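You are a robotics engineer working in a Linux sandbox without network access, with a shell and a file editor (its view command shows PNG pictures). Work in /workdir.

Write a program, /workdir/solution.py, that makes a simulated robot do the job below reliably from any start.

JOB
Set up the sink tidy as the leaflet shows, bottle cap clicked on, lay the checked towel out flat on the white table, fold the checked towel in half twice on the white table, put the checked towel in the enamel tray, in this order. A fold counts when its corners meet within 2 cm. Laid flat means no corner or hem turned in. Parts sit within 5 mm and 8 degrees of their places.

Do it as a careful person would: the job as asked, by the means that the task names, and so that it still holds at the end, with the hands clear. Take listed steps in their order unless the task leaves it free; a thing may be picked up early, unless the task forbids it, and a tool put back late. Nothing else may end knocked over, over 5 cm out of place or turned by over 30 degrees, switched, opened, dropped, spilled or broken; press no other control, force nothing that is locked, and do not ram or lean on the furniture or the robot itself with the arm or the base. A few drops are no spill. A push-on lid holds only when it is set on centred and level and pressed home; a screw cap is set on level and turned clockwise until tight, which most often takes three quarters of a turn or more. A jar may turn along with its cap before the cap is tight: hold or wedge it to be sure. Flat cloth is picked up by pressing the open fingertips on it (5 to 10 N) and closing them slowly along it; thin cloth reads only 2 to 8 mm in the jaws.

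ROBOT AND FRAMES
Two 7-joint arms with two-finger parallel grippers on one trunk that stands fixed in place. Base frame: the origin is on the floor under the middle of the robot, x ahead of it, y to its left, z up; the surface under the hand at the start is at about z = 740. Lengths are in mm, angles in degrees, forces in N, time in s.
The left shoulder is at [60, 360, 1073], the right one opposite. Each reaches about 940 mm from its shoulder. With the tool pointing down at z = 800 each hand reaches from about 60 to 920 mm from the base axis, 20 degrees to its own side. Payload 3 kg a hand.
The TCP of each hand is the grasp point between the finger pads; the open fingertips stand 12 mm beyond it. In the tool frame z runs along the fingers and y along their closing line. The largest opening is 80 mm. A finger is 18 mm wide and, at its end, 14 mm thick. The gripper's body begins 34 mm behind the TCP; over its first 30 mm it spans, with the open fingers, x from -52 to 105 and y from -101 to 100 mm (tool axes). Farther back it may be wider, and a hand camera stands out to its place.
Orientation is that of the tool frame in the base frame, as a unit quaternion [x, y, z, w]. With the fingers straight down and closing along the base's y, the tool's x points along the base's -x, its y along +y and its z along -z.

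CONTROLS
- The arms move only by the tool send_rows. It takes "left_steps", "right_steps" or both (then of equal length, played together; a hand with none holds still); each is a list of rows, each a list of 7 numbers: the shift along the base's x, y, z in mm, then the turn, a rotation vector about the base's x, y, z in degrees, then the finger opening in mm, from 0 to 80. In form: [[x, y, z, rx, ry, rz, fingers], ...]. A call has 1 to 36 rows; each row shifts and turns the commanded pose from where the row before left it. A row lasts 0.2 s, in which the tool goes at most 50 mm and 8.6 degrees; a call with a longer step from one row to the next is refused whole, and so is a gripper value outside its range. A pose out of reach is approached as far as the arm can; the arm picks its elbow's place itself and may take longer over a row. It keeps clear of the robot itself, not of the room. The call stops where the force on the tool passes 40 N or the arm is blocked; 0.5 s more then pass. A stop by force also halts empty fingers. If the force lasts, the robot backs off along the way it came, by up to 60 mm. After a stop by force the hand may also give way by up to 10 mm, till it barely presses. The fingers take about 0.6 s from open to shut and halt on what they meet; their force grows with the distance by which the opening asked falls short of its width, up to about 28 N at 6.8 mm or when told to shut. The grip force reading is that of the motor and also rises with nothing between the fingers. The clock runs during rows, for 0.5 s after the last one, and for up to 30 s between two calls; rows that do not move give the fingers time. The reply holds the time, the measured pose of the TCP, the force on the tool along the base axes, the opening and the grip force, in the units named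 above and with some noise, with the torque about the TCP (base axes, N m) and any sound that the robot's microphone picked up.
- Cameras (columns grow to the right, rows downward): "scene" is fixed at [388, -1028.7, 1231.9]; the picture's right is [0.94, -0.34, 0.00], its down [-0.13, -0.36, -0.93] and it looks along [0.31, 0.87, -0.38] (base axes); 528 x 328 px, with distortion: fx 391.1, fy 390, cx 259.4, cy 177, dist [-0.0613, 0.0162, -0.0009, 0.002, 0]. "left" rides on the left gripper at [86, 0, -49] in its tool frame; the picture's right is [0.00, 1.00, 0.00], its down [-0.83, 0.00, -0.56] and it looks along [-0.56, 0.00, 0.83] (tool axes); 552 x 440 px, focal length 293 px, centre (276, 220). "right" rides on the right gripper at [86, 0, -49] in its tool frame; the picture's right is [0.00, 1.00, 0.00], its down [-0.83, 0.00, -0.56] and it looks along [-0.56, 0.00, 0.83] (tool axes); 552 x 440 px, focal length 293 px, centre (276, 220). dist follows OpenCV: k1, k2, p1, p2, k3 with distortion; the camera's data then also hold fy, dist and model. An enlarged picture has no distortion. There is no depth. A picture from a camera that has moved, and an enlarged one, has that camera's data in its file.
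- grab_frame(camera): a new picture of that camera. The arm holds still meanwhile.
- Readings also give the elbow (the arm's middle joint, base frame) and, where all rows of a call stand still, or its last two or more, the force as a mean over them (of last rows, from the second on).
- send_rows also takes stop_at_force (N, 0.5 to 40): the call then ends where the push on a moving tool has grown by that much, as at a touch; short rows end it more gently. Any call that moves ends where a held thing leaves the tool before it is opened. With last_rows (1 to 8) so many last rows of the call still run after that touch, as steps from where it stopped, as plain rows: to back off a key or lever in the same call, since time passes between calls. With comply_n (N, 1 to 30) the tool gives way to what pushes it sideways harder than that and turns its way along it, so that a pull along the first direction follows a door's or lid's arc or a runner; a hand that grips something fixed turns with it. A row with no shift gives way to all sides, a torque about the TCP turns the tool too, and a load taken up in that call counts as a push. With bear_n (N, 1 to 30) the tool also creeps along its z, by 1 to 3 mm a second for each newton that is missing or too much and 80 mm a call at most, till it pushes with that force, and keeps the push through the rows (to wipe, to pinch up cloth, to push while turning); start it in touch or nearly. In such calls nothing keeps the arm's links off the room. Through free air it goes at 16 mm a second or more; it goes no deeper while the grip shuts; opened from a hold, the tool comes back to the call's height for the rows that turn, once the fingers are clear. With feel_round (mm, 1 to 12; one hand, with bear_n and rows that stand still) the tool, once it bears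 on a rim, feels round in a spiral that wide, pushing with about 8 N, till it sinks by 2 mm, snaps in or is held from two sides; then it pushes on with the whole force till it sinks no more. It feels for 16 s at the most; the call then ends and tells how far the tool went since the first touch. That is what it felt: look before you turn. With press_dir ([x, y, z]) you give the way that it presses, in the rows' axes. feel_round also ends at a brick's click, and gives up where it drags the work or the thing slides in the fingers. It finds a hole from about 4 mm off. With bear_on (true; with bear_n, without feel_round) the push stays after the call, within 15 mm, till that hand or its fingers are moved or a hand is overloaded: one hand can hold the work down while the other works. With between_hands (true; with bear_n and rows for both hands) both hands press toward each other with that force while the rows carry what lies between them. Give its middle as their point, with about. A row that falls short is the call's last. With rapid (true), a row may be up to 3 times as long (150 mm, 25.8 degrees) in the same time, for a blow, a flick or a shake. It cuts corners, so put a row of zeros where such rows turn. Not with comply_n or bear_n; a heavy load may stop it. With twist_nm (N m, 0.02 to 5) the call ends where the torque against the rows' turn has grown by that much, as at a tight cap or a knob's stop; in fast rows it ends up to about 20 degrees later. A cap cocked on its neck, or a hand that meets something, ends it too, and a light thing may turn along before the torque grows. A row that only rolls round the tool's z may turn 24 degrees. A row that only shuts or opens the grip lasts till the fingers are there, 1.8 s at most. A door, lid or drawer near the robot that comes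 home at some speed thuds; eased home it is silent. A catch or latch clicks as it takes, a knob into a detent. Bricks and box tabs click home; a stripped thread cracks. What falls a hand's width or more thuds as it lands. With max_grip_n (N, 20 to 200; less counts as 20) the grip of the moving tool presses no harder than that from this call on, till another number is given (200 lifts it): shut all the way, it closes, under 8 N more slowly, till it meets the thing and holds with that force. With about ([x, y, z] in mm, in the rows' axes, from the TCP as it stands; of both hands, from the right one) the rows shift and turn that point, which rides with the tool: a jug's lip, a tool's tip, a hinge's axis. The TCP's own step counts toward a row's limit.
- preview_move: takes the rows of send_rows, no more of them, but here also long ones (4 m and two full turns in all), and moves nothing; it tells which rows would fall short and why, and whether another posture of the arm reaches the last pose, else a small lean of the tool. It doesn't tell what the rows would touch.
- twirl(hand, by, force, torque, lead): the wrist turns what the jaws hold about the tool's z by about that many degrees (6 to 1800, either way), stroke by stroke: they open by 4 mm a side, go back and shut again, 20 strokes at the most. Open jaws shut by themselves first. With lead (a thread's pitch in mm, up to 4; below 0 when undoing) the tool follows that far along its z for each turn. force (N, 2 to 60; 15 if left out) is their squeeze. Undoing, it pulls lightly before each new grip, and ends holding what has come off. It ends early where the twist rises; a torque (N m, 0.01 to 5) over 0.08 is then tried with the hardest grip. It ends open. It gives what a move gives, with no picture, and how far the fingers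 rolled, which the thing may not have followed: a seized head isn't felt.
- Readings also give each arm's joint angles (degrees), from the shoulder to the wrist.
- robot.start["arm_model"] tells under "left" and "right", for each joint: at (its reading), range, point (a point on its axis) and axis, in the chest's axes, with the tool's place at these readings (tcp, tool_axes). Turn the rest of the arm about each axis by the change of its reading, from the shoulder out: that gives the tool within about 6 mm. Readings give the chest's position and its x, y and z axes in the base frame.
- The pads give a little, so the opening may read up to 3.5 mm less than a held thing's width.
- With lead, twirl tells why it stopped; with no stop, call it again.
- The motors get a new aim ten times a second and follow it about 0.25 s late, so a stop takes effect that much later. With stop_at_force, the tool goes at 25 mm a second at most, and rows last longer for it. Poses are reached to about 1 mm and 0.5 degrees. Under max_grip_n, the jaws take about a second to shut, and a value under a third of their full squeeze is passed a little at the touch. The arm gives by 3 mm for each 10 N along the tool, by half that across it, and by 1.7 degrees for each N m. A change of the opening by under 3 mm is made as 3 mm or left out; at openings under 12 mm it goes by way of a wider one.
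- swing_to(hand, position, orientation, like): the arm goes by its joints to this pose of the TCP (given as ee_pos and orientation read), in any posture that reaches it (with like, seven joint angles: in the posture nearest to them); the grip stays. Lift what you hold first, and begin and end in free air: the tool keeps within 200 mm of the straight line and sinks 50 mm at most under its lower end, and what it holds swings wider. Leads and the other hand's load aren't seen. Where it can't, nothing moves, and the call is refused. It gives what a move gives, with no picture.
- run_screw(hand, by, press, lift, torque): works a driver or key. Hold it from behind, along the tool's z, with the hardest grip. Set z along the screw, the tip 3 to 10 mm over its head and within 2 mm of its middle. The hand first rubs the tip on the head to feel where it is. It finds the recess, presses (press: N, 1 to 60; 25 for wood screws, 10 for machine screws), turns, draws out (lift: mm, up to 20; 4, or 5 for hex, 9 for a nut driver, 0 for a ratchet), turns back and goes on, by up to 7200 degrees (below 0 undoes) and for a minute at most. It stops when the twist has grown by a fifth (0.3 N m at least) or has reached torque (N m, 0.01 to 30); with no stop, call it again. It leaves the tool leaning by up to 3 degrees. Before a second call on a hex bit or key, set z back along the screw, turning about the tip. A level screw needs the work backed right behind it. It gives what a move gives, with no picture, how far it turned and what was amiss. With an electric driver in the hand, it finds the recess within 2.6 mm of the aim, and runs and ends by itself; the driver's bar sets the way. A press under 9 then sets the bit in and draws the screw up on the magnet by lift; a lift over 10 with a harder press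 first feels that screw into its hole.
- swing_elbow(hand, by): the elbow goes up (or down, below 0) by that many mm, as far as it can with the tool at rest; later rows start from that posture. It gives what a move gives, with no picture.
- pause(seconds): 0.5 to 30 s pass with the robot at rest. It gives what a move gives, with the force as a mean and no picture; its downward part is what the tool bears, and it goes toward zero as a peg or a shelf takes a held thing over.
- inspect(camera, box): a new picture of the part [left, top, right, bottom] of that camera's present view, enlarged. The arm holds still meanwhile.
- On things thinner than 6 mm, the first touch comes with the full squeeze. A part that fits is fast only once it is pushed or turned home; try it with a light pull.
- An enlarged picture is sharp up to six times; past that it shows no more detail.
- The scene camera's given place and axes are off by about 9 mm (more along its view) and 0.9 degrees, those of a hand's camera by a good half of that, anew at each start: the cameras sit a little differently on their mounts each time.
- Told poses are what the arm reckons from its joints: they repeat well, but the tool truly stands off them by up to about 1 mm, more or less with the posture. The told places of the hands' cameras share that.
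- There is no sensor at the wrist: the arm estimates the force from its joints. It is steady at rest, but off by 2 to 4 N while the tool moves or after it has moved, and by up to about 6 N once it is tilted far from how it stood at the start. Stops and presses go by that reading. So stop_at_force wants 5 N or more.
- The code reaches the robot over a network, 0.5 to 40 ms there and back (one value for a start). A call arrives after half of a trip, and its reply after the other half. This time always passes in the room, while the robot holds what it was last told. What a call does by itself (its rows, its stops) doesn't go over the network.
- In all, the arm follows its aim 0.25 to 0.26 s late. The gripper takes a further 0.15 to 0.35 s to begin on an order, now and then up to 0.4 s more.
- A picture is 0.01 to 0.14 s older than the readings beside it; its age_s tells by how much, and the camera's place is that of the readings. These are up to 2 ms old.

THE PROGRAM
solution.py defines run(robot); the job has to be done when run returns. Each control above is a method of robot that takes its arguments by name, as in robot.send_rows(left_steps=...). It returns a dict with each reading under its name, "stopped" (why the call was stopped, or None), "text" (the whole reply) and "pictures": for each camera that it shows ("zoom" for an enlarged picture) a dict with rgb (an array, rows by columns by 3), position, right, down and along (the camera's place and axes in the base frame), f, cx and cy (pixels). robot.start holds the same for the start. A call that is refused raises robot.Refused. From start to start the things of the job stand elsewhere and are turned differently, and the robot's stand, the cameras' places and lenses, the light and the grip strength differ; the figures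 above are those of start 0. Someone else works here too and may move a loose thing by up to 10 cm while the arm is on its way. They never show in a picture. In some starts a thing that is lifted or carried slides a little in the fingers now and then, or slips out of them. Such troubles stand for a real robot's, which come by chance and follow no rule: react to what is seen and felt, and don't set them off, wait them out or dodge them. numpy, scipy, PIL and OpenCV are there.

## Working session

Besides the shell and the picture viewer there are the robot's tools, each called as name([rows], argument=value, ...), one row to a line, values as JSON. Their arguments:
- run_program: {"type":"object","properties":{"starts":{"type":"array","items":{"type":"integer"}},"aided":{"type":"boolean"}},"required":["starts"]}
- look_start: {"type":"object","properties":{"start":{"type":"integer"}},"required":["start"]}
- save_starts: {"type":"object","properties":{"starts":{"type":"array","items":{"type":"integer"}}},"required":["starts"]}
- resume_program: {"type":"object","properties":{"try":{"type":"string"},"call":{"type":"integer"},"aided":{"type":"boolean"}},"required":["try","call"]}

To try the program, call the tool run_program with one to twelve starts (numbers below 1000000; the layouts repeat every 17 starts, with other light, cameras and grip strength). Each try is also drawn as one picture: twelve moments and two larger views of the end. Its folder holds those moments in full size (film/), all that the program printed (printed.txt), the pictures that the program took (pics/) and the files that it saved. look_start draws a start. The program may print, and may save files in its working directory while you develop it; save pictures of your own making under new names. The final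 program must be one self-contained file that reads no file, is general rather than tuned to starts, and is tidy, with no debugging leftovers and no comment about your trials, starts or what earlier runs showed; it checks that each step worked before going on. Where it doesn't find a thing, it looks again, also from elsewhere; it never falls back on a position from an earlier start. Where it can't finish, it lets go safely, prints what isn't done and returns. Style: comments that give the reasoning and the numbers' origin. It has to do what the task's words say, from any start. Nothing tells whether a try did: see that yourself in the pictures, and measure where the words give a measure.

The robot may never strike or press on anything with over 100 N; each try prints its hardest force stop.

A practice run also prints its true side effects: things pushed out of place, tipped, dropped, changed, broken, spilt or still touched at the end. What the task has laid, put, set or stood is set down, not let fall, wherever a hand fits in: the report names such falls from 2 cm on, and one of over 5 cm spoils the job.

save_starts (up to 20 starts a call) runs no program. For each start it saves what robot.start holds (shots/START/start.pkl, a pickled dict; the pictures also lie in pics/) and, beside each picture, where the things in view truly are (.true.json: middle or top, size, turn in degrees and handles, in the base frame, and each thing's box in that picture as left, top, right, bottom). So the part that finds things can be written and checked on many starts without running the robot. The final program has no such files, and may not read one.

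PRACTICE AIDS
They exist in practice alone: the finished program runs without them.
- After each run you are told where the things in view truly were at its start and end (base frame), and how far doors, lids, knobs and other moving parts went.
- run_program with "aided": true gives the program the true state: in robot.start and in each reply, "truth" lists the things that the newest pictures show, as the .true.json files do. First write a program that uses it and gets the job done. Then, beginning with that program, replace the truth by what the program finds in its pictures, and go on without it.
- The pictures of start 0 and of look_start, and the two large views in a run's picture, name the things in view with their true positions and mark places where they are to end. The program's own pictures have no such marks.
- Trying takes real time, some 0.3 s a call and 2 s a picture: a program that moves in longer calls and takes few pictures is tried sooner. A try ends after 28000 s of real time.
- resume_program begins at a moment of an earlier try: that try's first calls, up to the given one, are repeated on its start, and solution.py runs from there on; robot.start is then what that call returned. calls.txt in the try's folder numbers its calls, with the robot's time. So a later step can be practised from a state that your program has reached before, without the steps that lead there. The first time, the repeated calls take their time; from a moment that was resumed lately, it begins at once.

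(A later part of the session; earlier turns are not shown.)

run_program(starts=[77,78,79,80,81,82,83,84,85,86,87,88], aided=true)

```text
start 77: the program ran to its end; ended at 543 s after 264 calls; force stops 0; side effects: none; picture: runs/065_start77/film.png
truly, at the start (base frame, mm): sink tidy middle [607.0, -199.0, 756.0], turned 22.0 degrees; dish sponge middle [711.0, -361.0, 769.0], turned 92.0 degrees; brush cup middle [454.0, -204.0, 773.0], turned 21.0 degrees; pot brush middle [613.0, -357.0, 790.0], turned 174.0 degrees; soap bottle middle [570.0, -459.0, 797.0], turned 115.0 degrees; bottle cap middle [339.0, -458.0, 753.0], turned 97.0 degrees; checked towel middle [565.0, 65.0, 753.0], its own corners [[374.0, 39.0, 741.0], [664.0, -111.0, 741.0], [754.0, 87.0, 743.0], [465.0, 242.0, 741.0]], 39% lying open; white table top [675.0, 20.0, 740.0], turned 90.0 degrees; towel tray top [630.0, 354.0, 744.0], turned -98.0 degrees; enamel tray middle [630.0, 354.0, 754.0], turned -98.0 degrees; sink tidy leaflet middle [891.0, -318.0, 873.0], turned -80.0 degrees
truly, at the end (base frame, mm): sink tidy middle [607.0, -200.0, 756.0], turned 22.0 degrees; dish sponge middle [593.0, -168.0, 775.0], turned 22.0 degrees; brush cup middle [577.0, -230.0, 779.0], turned 53.0 degrees; pot brush middle [577.0, -229.0, 800.0], turned -174.0 degrees; soap bottle middle [649.0, -201.0, 803.0], turned 24.0 degrees; bottle cap middle [649.0, -201.0, 860.0], turned 129.0 degrees; checked towel middle [620.0, 354.0, 748.0], its own corners [[736.0, 258.0, 746.0], [730.0, 255.0, 745.0], [728.0, 259.0, 754.0], [740.0, 254.0, 747.0]], 27% lying open; white table top [675.0, 20.0, 740.0], turned 90.0 degrees; towel tray top [626.0, 354.0, 744.0],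 turned -98.0 degrees; enamel tray middle [626.0, 354.0, 754.0], turned -98.0 degrees
[([-1.0, -1.1, 0.0], 0, 0), ([-0.1, -0.6, 0.0], 31, 0), ([0.3, 0.3, 0.0], 164, 0), ([-0.4, -0.7, 0.0], 2, 0), ([-0.4, -0.7, 1.0], 107, 0)]
F1 [-2  5] [2 7]; w 3.4 cond 10 [[2, -5], [0, -5], [-1, -10]]; load 14 [[4, -5], [3, 3], [1, -10]]; tray 15 [[6, 3], [-2, 4], [10, -1]];

start 78: the program ran to its end; ended at 584 s after 291 calls; force stops 0; side effects: none; picture: runs/065_start78/film.png
truly, at the start (base frame, mm): sink tidy middle [581.0, -275.0, 756.0], turned 75.0 degrees; dish sponge middle [733.0, -298.0, 769.0], turned -147.0 degrees; brush cup middle [833.0, -188.0, 773.0], turned 158.0 degrees; pot brush middle [667.0, -513.0, 790.0], turned 166.0 degrees; soap bottle middle [564.0, -446.0, 797.0], turned -83.0 degrees; bottle cap middle [598.0, -522.0, 753.0], turned 57.0 degrees; checked towel middle [678.0, 27.0, 753.0], its own corners [[527.0, -92.0, 741.0], [852.0, -75.0, 741.0], [831.0, 138.0, 742.0], [501.0, 128.0, 741.0]], 40% lying open; white table top [825.0, 20.0, 740.0], turned 90.0 degrees; towel tray top [690.0, 390.0, 744.0], turned -78.0 degrees; enamel tray middle [690.0, 390.0, 754.0], turned -78.0 degrees
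truly, at the end (base frame, mm): sink tidy middle [581.0, -275.0, 756.0], turned 75.0 degrees; dish sponge middle [547.0, -267.0, 775.0], turned 75.0 degrees; brush cup middle [586.0, -316.0, 779.0], turned 113.0 degrees; pot brush middle [587.0, -318.0, 800.0], turned -179.0 degrees; soap bottle middle [608.0, -241.0, 803.0], turned 78.0 degrees; bottle cap middle [608.0, -241.0, 860.0], turned 82.0 degrees; checked towel middle [690.0, 400.0, 748.0], its own corners [[549.0, 455.0, 747.0], [555.0, 459.0, 745.0], [555.0, 459.0, 750.0], [552.0, 457.0, 750.0]], 26% lying open; white table top [825.0, 20.0, 740.0], turned 90.0 degrees; towel tray top [694.0, 389.0, 744.0], turned -78.0 degrees; enamel tray middle [694.0, 389.0, 754.0], turned -78.0 degrees
[([-1.1, -1.1, 0.0], 0, 0), ([0.7, 0.6, 0.0], 38, 0), ([-1.0, -0.9, 0.0], 106, 0), ([0.8, -1.3, 0.0], 3, 0), ([0.8, -1.3, 1.0], 7, 0)]
F1 [-2  4] [5 3]; w 5.9 cond 10 [[2, -4], [1, 4], [-1, 0]]; load 22 [[4, -7], [-2, 14], [1, -3]]; _out 8 [[4, -7], [1, -1], [2, -4]]; tray 8 [[-6, -4], [0, 0], [-3, -2]];

start 79: the program ran to its end; ended at 655 s after 316 calls; force stops 0; side effects: none; picture: runs/065_start79/film.png
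truly, at the start (base frame, mm): sink tidy middle [556.0, -380.0, 756.0], turned -90.0 degrees; dish sponge middle [619.0, -236.0, 769.0], turned 80.0 degrees; brush cup middle [526.0, -233.0, 773.0], turned -110.0 degrees; pot brush middle [516.0, -545.0, 790.0], turned 99.0 degrees; soap bottle middle [441.0, -412.0, 797.0], turned 74.0 degrees; bottle cap middle [587.0, -508.0, 753.0], turned -112.0 degrees; checked towel middle [628.0, 12.0, 753.0], its own corners [[480.0, -111.0, 741.0], [805.0, -85.0, 741.0], [780.0, 127.0, 742.0], [449.0, 109.0, 741.0]], 40% lying open; white table top [725.0, 20.0, 740.0], turned 90.0 degrees; towel tray top [669.0, 431.0, 744.0], turned -73.0 degrees; sink tidy leaflet middle [900.0, -331.0, 873.0], turned -83.0 degrees; enamel tray middle [669.0, 431.0, 754.0], turned -73.0 degrees
truly, at the end (base frame, mm): sink tidy middle [556.0, -380.0, 756.0], turned -90.0 degrees; dish sponge middle [592.0, -382.0, 775.0], turned -90.0 degrees; brush cup middle [540.0, -342.0, 779.0], turned -130.0 degrees; pot brush middle [539.0, -341.0, 800.0], turned 129.0 degrees; soap bottle middle [540.0, -420.0, 803.0], turned -92.0 degrees; bottle cap middle [540.0, -420.0, 860.0], turned 135.0 degrees; checked towel middle [673.0, 427.0, 748.0], its own corners [[528.0, 457.0, 747.0], [529.0, 461.0, 746.0], [540.0, 455.0, 752.0], [531.0, 459.0, 748.0]], 26% lying open; white table top [725.0, 20.0, 740.0], turned 90.0 degrees; towel tray top [672.0, 431.0, 744.0], turned -73.0 degrees; enamel tray middle [672.0, 431.0, 754.0], turned -73.0 degrees
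[([2.0, 0.0, 0.0], 0, 0), ([1.0, 0.0, 0.0], -40, 0), ([-0.0, -1.0, 0.0], -141, 0), ([1.0, -0.0, 0.0], -2, 0), ([1.0, -0.0, 1.0], -135, 0)]
F1 [-2  4] [2 6]; w 3.4 cond 8 [[2, -4], [4, -4], [1, -2]]; load 16 [[2, -1], [4, 13], [2, 1]]; _out 14 [[4, -3], [11, 7], [4, 0]]; tray 14 [[-1, -4], [11, -6], [2, -2]];

start 80: the program ran to its end; ended at 586 s after 286 calls; force stops 1, the hardest at 40 N; side effects: none; picture: runs/065_start80/film.png
truly, at the start (base frame, mm): sink tidy middle [569.0, -488.0, 756.0], turned 111.0 degrees; dish sponge middle [574.0, -193.0, 769.0], turned 39.0 degrees; brush cup middle [502.0, -340.0, 773.0], turned 87.0 degrees; pot brush middle [410.0, -201.0, 790.0], turned -48.0 degrees; soap bottle middle [622.0, -300.0, 797.0], turned -16.0 degrees; bottle cap middle [409.0, -362.0, 753.0], turned 29.0 degrees; checked towel middle [635.0, 89.0, 753.0], its own corners [[447.0, 47.0, 741.0], [748.0, -78.0, 741.0], [820.0, 126.0, 743.0], [520.0, 257.0, 741.0]], 40% lying open; white table top [725.0, 20.0, 740.0], turned 90.0 degrees; towel tray top [602.0, 428.0, 744.0], turned -72.0 degrees; enamel tray middle [602.0, 428.0, 754.0], turned -72.0 degrees
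truly, at the end (base frame, mm): sink tidy middle [570.0, -488.0, 756.0], turned 111.0 degrees; dish sponge middle [536.0, -502.0, 775.0], turned 110.0 degrees; brush cup middle [598.0, -519.0, 779.0], turned 67.0 degrees; pot brush middle [597.0, -519.0, 800.0], turned -88.0 degrees; soap bottle middle [572.0, -446.0, 803.0], turned 109.0 degrees; bottle cap middle [572.0, -446.0, 860.0], turned 19.0 degrees; checked towel middle [592.0, 429.0, 748.0], its own corners [[461.0, 460.0, 746.0], [463.0, 462.0, 745.0], [442.0, 479.0, 745.0], [434.0, 452.0, 745.0]], 30% lying open; white table top [725.0, 20.0, 740.0], turned 90.0 degrees; towel tray top [603.0, 430.0, 744.0], turned -72.0 degrees; enamel tray middle [603.0, 430.0, 754.0], turned -72.0 degrees
[([-0.9, 0.8, 0.0], -1, 0), ([0.0, 1.0, 0.0], -44, 0), ([0.4, 1.9, 0.0], 161, 0), ([-0.5, -0.9, 0.0], -2, 0), ([-0.5, -0.9, 1.0], -92, 0)]
F1 [-2  3] [3 5]; w 5.8 cond 40 [[2, -4], [-14, 16], [2, -21]]; _out 27 [[2, -4], [-18, -17], [2, -27]]; load 38 [[2, 0], [-27, -3], [1, -28]]; _out 30 [[1, -1], [-22, -14], [1, -30]]; tray 31 [[-2, -2], [-21, 17], [-29, -10]];

start 81: the program ran to its end; ended at 664 s after 321 calls; force stops 1, the hardest at 40 N; side effects: none; picture: runs/065_start81/film.png
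truly, at the start (base frame, mm): sink tidy middle [422.0, -391.0, 756.0], turned -86.0 degrees; dish sponge middle [534.0, -273.0, 769.0], turned -12.0 degrees; brush cup middle [565.0, -406.0, 773.0], turned 86.0 degrees; pot brush middle [330.0, -244.0, 790.0], turned -163.0 degrees; soap bottle middle [418.0, -130.0, 797.0], turned 108.0 degrees; bottle cap middle [294.0, -412.0, 753.0], turned -124.0 degrees; checked towel middle [533.0, 79.0, 753.0], its own corners [[353.0, 10.0, 741.0], [668.0, -71.0, 741.0], [711.0, 141.0, 742.0], [395.0, 227.0, 741.0]], 39% lying open; white table top [625.0, 70.0, 740.0], turned 90.0 degrees; towel tray top [564.0, 404.0, 744.0], turned -69.0 degrees; sink tidy leaflet middle [820.0, -266.0, 873.0], turned -98.0 degrees; enamel tray middle [564.0, 404.0, 754.0], turned -69.0 degrees
truly, at the end (base frame, mm): sink tidy middle [422.0, -391.0, 756.0], turned -86.0 degrees; dish sponge middle [458.0, -390.0, 775.0], turned -86.0 degrees; brush cup middle [403.0, -354.0, 779.0], turned 79.0 degrees; pot brush middle [405.0, -354.0, 800.0], turned 170.0 degrees; soap bottle middle [409.0, -430.0, 803.0], turned -88.0 degrees; bottle cap middle [409.0, -430.0, 860.0], turned -121.0 degrees; checked towel middle [566.0, 413.0, 748.0], its own corners [[420.0, 456.0, 747.0], [423.0, 454.0, 745.0], [426.0, 457.0, 750.0], [423.0, 454.0, 749.0]], 26% lying open; white table top [625.0, 70.0, 740.0], turned 90.0 degrees; towel tray top [565.0, 403.0, 744.0], turned -69.0 degrees; enamel tray middle [565.0, 403.0, 754.0], turned -69.0 degrees; sink tidy leaflet middle [820.0, -266.0, 873.0], turned -98.0 degrees
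[([1.5, -0.0, -0.0], 0, 0), ([0.8, -0.4, -0.0], 165, 0), ([0.9, 1.6, -0.0], -104, 0), ([-1.0, 0.3, -0.0], -2, 0), ([-1.0, 0.3, 1.0], -35, 0)]
F1 [3 7] [9 5]; w 4.4 cond 16 [[-4, -5], [0, 10], [0, -4]]; _out 6 [[-3, -5], [0, -1], [0, -4]]; load 18 [[-3, -3], [-4, 15], [0, 0]]; _out 7 [[-3, -3], [-2, 3], [0, -1]]; tray 7 [[-3, 2], [3, 3], [0, 0]];

start 82: the program ran to its end; ended at 599 s after 297 calls; force stops 0; side effects: none; picture: runs/065_start82/film.png
truly, at the start (base frame, mm): sink tidy middle [651.0, -427.0, 756.0], turned 88.0 degrees; dish sponge middle [656.0, -252.0, 769.0], turned -161.0 degrees; brush cup middle [525.0, -396.0, 773.0], turned -123.0 degrees; pot brush middle [445.0, -340.0, 790.0], turned 96.0 degrees; soap bottle middle [630.0, -565.0, 797.0], turned -135.0 degrees; bottle cap middle [550.0, -255.0, 753.0], turned -83.0 degrees; checked towel middle [630.0, 1.0, 753.0], its own corners [[511.0, -150.0, 741.0], [823.0, -58.0, 741.0], [753.0, 145.0, 742.0], [435.0, 59.0, 741.0]], 40% lying open; white table top [725.0, -30.0, 740.0], turned 90.0 degrees; towel tray top [629.0, 381.0, 744.0], turned -83.0 degrees
truly, at the end (base frame, mm): sink tidy middle [651.0, -427.0, 756.0], turned 88.0 degrees; dish sponge middle [615.0, -426.0, 775.0], turned 88.0 degrees; brush cup middle [666.0, -466.0, 779.0], turned -116.0 degrees; pot brush middle [666.0, -468.0, 800.0], turned 83.0 degrees; soap bottle middle [670.0, -389.0, 803.0], turned 87.0 degrees; bottle cap middle [670.0, -389.0, 860.0], turned -99.0 degrees; checked towel middle [618.0, 382.0, 747.0], its own corners [[486.0, 441.0, 747.0], [489.0, 444.0, 745.0], [486.0, 445.0, 750.0], [475.0, 442.0, 750.0]], 27% lying open; white table top [725.0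, -30.0, 740.0], turned 90.0 degrees; towel tray top [629.0, 382.0, 744.0], turned -83.0 degrees; enamel tray middle [629.0, 382.0, 754.0], turned -83.0 degrees
[([-0.3, 0.0, 0.0], 0, 0), ([0.5, -0.4, 0.0], 156, 0), ([-1.5, -0.4, 0.0], -5, 0), ([-0.4, -1.7, 0.0], -1, 0), ([-0.4, -1.7, 1.0], 173, 0)]
F1 [-1  2] [2 4]; w 14.8 cond 14 [[1, -2], [-6, -5], [-4, -13]]; load 15 [[3, -3], [-1, 2], [2, -13]]; _out 15 [[2, -3], [-1, -3], [1, -14]]; tray 15 [[-3, -3], [-3, 1], [-14, -2]];

start 83: the program ran to its end; ended at 618 s after 292 calls; force stops 1, the hardest at 40 N; side effects: none; picture: runs/065_start83/film.png
truly, at the start (base frame, mm): sink tidy middle [461.0, -420.0, 756.0], turned -55.0 degrees; dish sponge middle [648.0, -459.0, 769.0], turned 70.0 degrees; brush cup middle [460.0, -197.0, 773.0], turned -39.0 degrees; pot brush middle [680.0, -266.0, 790.0], turned 75.0 degrees; soap bottle middle [771.0, -427.0, 797.0], turned -33.0 degrees; bottle cap middle [616.0, -207.0, 753.0], turned 78.0 degrees; checked towel middle [589.0, 123.0, 753.0], its own corners [[475.0, -31.0, 741.0], [784.0, 72.0, 741.0], [708.0, 272.0, 743.0], [391.0, 177.0, 741.0]], 39% lying open; white table top [725.0, 70.0, 740.0], turned 90.0 degrees; towel tray top [685.0, 453.0, 744.0], turned -88.0 degrees; sink tidy leaflet middle [963.0, -159.0, 873.0], turned -86.0 degrees; enamel tray middle [685.0, 453.0, 754.0], turned -88.0 degrees
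truly, at the end (base frame, mm): sink tidy middle [461.0, -420.0, 756.0], turned -55.0 degrees; dish sponge middle [491.0, -398.0, 775.0], turned -55.0 degrees; brush cup middle [425.0, -397.0, 779.0], turned -73.0 degrees; pot brush middle [426.0, -397.0, 800.0], turned 60.0 degrees; soap bottle middle [470.0, -460.0, 803.0], turned -59.0 degrees; bottle cap middle [470.0, -460.0, 860.0], turned 52.0 degrees; checked towel middle [687.0, 466.0, 748.0], its own corners [[820.0, 400.0, 746.0], [818.0, 398.0, 745.0], [810.0, 389.0, 764.0], [818.0, 400.0, 748.0]], 27% lying open; white table top [725.0, 70.0, 740.0], turned 90.0 degrees; towel tray top [682.0, 452.0, 744.0], turned -88.0 degrees; enamel tray middle [682.0, 452.0, 754.0], turned -88.0 degrees
[([-0.8, 1.2, 0.0], 0, 0), ([-0.5, -0.3, 0.0], -18, 0), ([0.1, 0.5, 0.0], 115, 0), ([-1.1, 0.4, 0.0], -4, 0), ([-1.1, 0.4, 1.0], 107, 0)]
F1 [-2  5] [1 5]; w 3.9 cond 16 [[2, -5], [2, 9], [2, -7]]; _out 11 [[2, -6], [3, -8], [1, -9]]; load 26 [[2, -3], [-12, 18], [2, 0]]; _out 24 [[2, -2], [-10, 8], [2, 0]]; tray 23 [[2, 2], [-8, -9], [0, 2]];

start 84: the program ran to its end; ended at 579 s after 280 calls; force stops 0; side effects: none; picture: runs/065_start84/film.png
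truly, at the start (base frame, mm): sink tidy middle [671.0, -328.0, 756.0], turned -47.0 degrees; dish sponge middle [568.0, -133.0, 769.0], turned 110.0 degrees; brush cup middle [370.0, -210.0, 773.0], turned -44.0 degrees; pot brush middle [488.0, -375.0, 790.0], turned 40.0 degrees; soap bottle middle [521.0, -234.0, 797.0], turned 51.0 degrees; bottle cap middle [484.0, -457.0, 753.0], turned 135.0 degrees; checked towel middle [516.0, 81.0, 750.0], its own corners [[394.0, -72.0, 741.0], [709.0, 12.0, 741.0], [646.0, 216.0, 741.0], [323.0, 137.0, 741.0]], 44% lying open; white table top [675.0, 70.0, 740.0], turned 90.0 degrees; towel tray top [510.0, 395.0, 744.0], turned -101.0 degrees; enamel tray middle [510.0, 395.0, 754.0], turned -101.0 degrees
truly, at the end (base frame, mm): sink tidy middle [671.0, -329.0, 756.0], turned -47.0 degrees; dish sponge middle [696.0, -303.0, 775.0], turned -47.0 degrees; brush cup middle [633.0, -311.0, 779.0], turned -61.0 degrees; pot brush middle [632.0, -311.0, 800.0], turned 53.0 degrees; soap bottle middle [687.0, -368.0, 803.0], turned -45.0 degrees; bottle cap middle [687.0, -368.0, 860.0], turned 149.0 degrees; checked towel middle [504.0, 386.0, 748.0], its own corners [[607.0, 276.0, 747.0], [600.0, 276.0, 745.0], [584.0, 281.0, 755.0], [604.0, 283.0, 748.0]], 27% lying open; white table top [675.0, 70.0, 740.0], turned 90.0 degrees; towel tray top [506.0, 396.0, 744.0], turned -101.0 degrees; enamel tray middle [506.0, 396.0, 754.0], turned -101.0 degrees
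[([-2.0, 0.0, 0.0], 0, 0), ([-0.1, 0.5, 0.0], -14, 0), ([-0.8, -0.2, 0.0], 100, 0), ([0.4, 1.1, 0.0], 2, 0), ([0.4, 1.1, 1.0], -164, 0)]
F1 [0 5] [1 6]; w 4.6 cond 15 [[0, -5], [3, 2], [1, -4]]; load 30 [[2, -6], [-6, 21], [4, -4]]; _out 27 [[2, -7], [-2, 18], [3, -4]]; _out 25 [[2, -7], [1, 17], [7, -2]]; tray 25 [[7, 0], [-16, 5], [4, 7]];

start 85: the program ran to its end; ended at 555 s after 275 calls; force stops 0; side effects: none; picture: runs/065_start85/film.png
truly, at the start (base frame, mm): sink tidy middle [501.0, -283.0, 756.0], turned 154.0 degrees; dish sponge middle [700.0, -323.0, 769.0], turned -46.0 degrees; brush cup middle [405.0, -141.0, 773.0], turned -103.0 degrees; pot brush middle [437.0, -440.0, 790.0], turned 97.0 degrees; soap bottle middle [525.0, -425.0, 797.0], turned -146.0 degrees; bottle cap middle [484.0, -151.0, 753.0], turned 22.0 degrees; checked towel middle [543.0, 118.0, 753.0], its own corners [[408.0, -19.0, 741.0], [729.0, 38.0, 741.0], [683.0, 244.0, 741.0], [356.0, 197.0, 741.0]], 39% lying open; white table top [675.0, 70.0, 740.0], turned 90.0 degrees; towel tray top [580.0, 492.0, 744.0], turned -73.0 degrees; sink tidy leaflet middle [865.0, -258.0, 873.0], turned -86.0 degrees; enamel tray middle [580.0, 492.0, 754.0], turned -73.0 degrees
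truly, at the end (base frame, mm): sink tidy middle [501.0, -283.0, 756.0], turned 154.0 degrees; dish sponge middle [485.0, -315.0, 775.0], turned 154.0 degrees; brush cup middle [544.0, -285.0, 779.0], turned -129.0 degrees; pot brush middle [543.0, -286.0, 800.0], turned 122.0 degrees; soap bottle middle [474.0, -252.0, 803.0], turned 155.0 degrees; bottle cap middle [474.0, -252.0, 860.0], turned 139.0 degrees; checked towel middle [583.0, 493.0, 747.0], its own corners [[439.0, 530.0, 747.0], [441.0, 534.0, 746.0], [445.0, 535.0, 753.0], [436.0, 532.0, 754.0]], 27% lying open; white table top [675.0, 70.0, 740.0], turned 90.0 degrees; towel tray top [579.0, 490.0, 744.0], turned -73.0 degrees; enamel tray middle [579.0, 490.0, 754.0], turned -73.0 degrees
[([0.4, -0.2, 0.0], 0, 0), ([-0.5, -1.1, 0.0], 77, 0), ([-0.1, 0.3, 0.0], -32, 0), ([-1.1, -0.0, 0.0], 1, 0), ([-1.1, -0.0, 1.0], -15, 0)]
F1 [-1  2] [2 7]; w 6.1 cond 11 [[2, -2], [-5, 2], [-2, -4]]; load 10 [[3, -3], [-1, 4], [1, -6]]; tray 10 [[-2, -4], [4, 1], [-5, -2]];

start 86: the program ran to its end; ended at 586 s after 294 calls; force stops 0; side effects: none; picture: runs/065_start86/film.png
truly, at the start (base frame, mm): sink tidy middle [645.0, -353.0, 756.0], turned 104.0 degrees; dish sponge middle [804.0, -208.0, 769.0], turned 76.0 degrees; brush cup middle [484.0, -126.0, 773.0], turned 142.0 degrees; pot brush middle [471.0, -431.0, 790.0], turned -110.0 degrees; soap bottle middle [797.0, -318.0, 797.0], turned 29.0 degrees; bottle cap middle [691.0, -201.0, 753.0], turned 121.0 degrees; checked towel middle [659.0, 128.0, 753.0], its own corners [[506.0, 11.0, 741.0], [832.0, 24.0, 741.0], [812.0, 240.0, 743.0], [484.0, 232.0, 741.0]], 39% lying open; white table top [775.0,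 70.0, 740.0], turned 90.0 degrees; towel tray top [650.0, 488.0, 744.0], turned -78.0 degrees
truly, at the end (base frame, mm): sink tidy middle [646.0, -353.0, 756.0], turned 104.0 degrees; dish sponge middle [609.0, -361.0, 775.0], turned 104.0 degrees; brush cup middle [671.0, -387.0, 779.0], turned 117.0 degrees; pot brush middle [668.0, -387.0, 800.0], turned -107.0 degrees; soap bottle middle [652.0, -311.0, 803.0], turned 105.0 degrees; bottle cap middle [652.0, -311.0, 860.0], turned 115.0 degrees; checked towel middle [648.0, 491.0, 748.0], its own corners [[510.0, 544.0, 746.0], [514.0, 548.0, 745.0], [509.0, 546.0, 753.0], [503.0, 548.0, 750.0]], 27% lying open; white table top [775.0, 70.0, 740.0], turned 90.0 degrees; towel tray top [656.0, 489.0, 744.0], turned -78.0 degrees; enamel tray middle [656.0, 489.0, 754.0], turned -78.0 degrees
[([1.2, 1.8, 0.0], 0, 0), ([-0.0, -0.0, 0.0], 13, 0), ([0.7, 2.9, 0.0], 149, 0), ([0.3, 0.0, 0.0], 1, 0), ([0.3, 0.0, 1.0], 11, 0)]
F1 [-2  3] [3 5]; w 16.7 cond 16 [[2, -4], [-5, -6], [-4, -14]]; load 16 [[3, -4], [-3, 5], [-2, -11]]; _out 12 [[4, -5], [1, -6], [-2, -11]]; tray 12 [[-4, -4], [-5, -2], [-11, 0]];

start 87: the program ran to its end; ended at 601 s after 300 calls; force stops 0; side effects: none; picture: runs/065_start87/film.png
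truly, at the start (base frame, mm): sink tidy middle [609.0, -203.0, 756.0], turned 89.0 degrees; dish sponge middle [761.0, -268.0, 769.0], turned 138.0 degrees; brush cup middle [544.0, -384.0, 773.0], turned -134.0 degrees; pot brush middle [626.0, -448.0, 790.0], turned -7.0 degrees; soap bottle middle [770.0, -157.0, 797.0], turned -179.0 degrees; bottle cap middle [458.0, -405.0, 753.0], turned -19.0 degrees; checked towel middle [654.0, 69.0, 753.0], its own corners [[467.0, 23.0, 741.0], [771.0, -95.0, 741.0], [839.0, 110.0, 742.0], [535.0, 234.0, 741.0]], 40% lying open; white table top [775.0, 70.0, 740.0], turned 90.0 degrees; towel tray top [747.0, 500.0, 744.0], turned -79.0 degrees
truly, at the end (base frame, mm): sink tidy middle [609.0, -203.0, 756.0], turned 89.0 degrees; dish sponge middle [571.0, -204.0, 775.0], turned 89.0 degrees; brush cup middle [625.0, -242.0, 779.0], turned -115.0 degrees; pot brush middle [625.0, -243.0, 800.0], turned 12.0 degrees; soap bottle middle [626.0, -164.0, 803.0], turned 89.0 degrees; bottle cap middle [626.0, -164.0, 860.0], turned 0.0 degrees; checked towel middle [758.0, 490.0, 748.0], its own corners [[611.0, 533.0, 746.0], [616.0, 539.0, 745.0], [617.0, 531.0, 750.0], [613.0, 534.0, 748.0]], 26% lying open; white table top [775.0, 70.0, 740.0], turned 90.0 degrees; towel tray top [747.0, 500.0, 744.0], turned -78.0 degrees; enamel tray middle [747.0, 500.0, 754.0], turned -78.0 degrees
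[([-1.7, 2.0, 0.0], 0, 0), ([0.3, -0.7, 0.0], 156, 0), ([-0.7, -0.7, 0.0], -77, 0), ([0.3, -0.3, 0.0], 0, 0), ([0.3, -0.3, 1.0], -89, 0)]
F1 [-3  5] [3 6]; w 3.2 cond 7 [[4, -6], [5, -1], [3, -6]]; load 9 [[5, -6], [8, 0], [4, -3]]; tray 9 [[-5, -6], [1, -8], [-3, -5]];

start 88: the program ran to its end; ended at 822 s after 378 calls; force stops 0; side effects: none; picture: runs/065_start88/film.png
truly, at the start (base frame, mm): sink tidy middle [547.0, -189.0, 756.0], turned -180.0 degrees; dish sponge middle [768.0, -227.0, 769.0], turned 130.0 degrees; brush cup middle [463.0, -427.0, 773.0], turned 123.0 degrees; pot brush middle [809.0, -451.0, 790.0], turned 165.0 degrees; soap bottle middle [595.0, -325.0, 797.0], turned 81.0 degrees; bottle cap middle [475.0, -540.0, 753.0], turned -65.0 degrees; checked towel middle [700.0, 41.0, 753.0], its own corners [[542.0, -70.0, 741.0], [868.0, -70.0, 741.0], [861.0, 141.0, 743.0], [530.0, 152.0, 741.0]], 39% lying open; white table top [775.0, 20.0, 740.0], turned 90.0 degrees; towel tray top [685.0, 376.0, 744.0], turned -90.0 degrees; enamel tray middle [685.0, 376.0, 754.0], turned -90.0 degrees
truly, at the end (base frame, mm): sink tidy middle [547.0, -189.0, 756.0], turned -180.0 degrees; dish sponge middle [548.0, -224.0, 775.0], turned -180.0 degrees; brush cup middle [586.0, -173.0, 779.0], turned 163.0 degrees; pot brush middle [586.0, -174.0, 800.0], turned -175.0 degrees; soap bottle middle [509.0, -174.0, 803.0], turned -179.0 degrees; bottle cap middle [509.0, -174.0, 860.0], turned -11.0 degrees; checked towel middle [690.0, 369.0, 747.0], its own corners [[818.0, 281.0, 749.0], [812.0, 279.0, 748.0], [804.0, 288.0, 753.0], [807.0, 282.0, 752.0]], 26% lying open; white table top [775.0,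 20.0, 740.0], turned 90.0 degrees; towel tray top [684.0, 376.0, 744.0], turned -90.0 degrees; enamel tray middle [684.0, 376.0, 754.0], turned -90.0 degrees
[([-1.0, -1.0, 0.0], 0, 0), ([0.0, 0.0, 0.0], -17, 0), ([0.0, 1.0, 0.0], 5, 0), ([-1.0, 1.0, 0.0], 1, 0), ([-1.0, 1.0, 1.0], 169, 0)]
F1 [-2  6] [2 5]; w 3.8 cond 14 [[2, -7], [5, 4], [1, -3]]; load 26 [[2, -4], [3, 22], [4, 6]]; _out 16 [[2, -5], [8, 9], [3, 5]]; tray 16 [[6, 2], [-8, 9], [-5, 3]];
```

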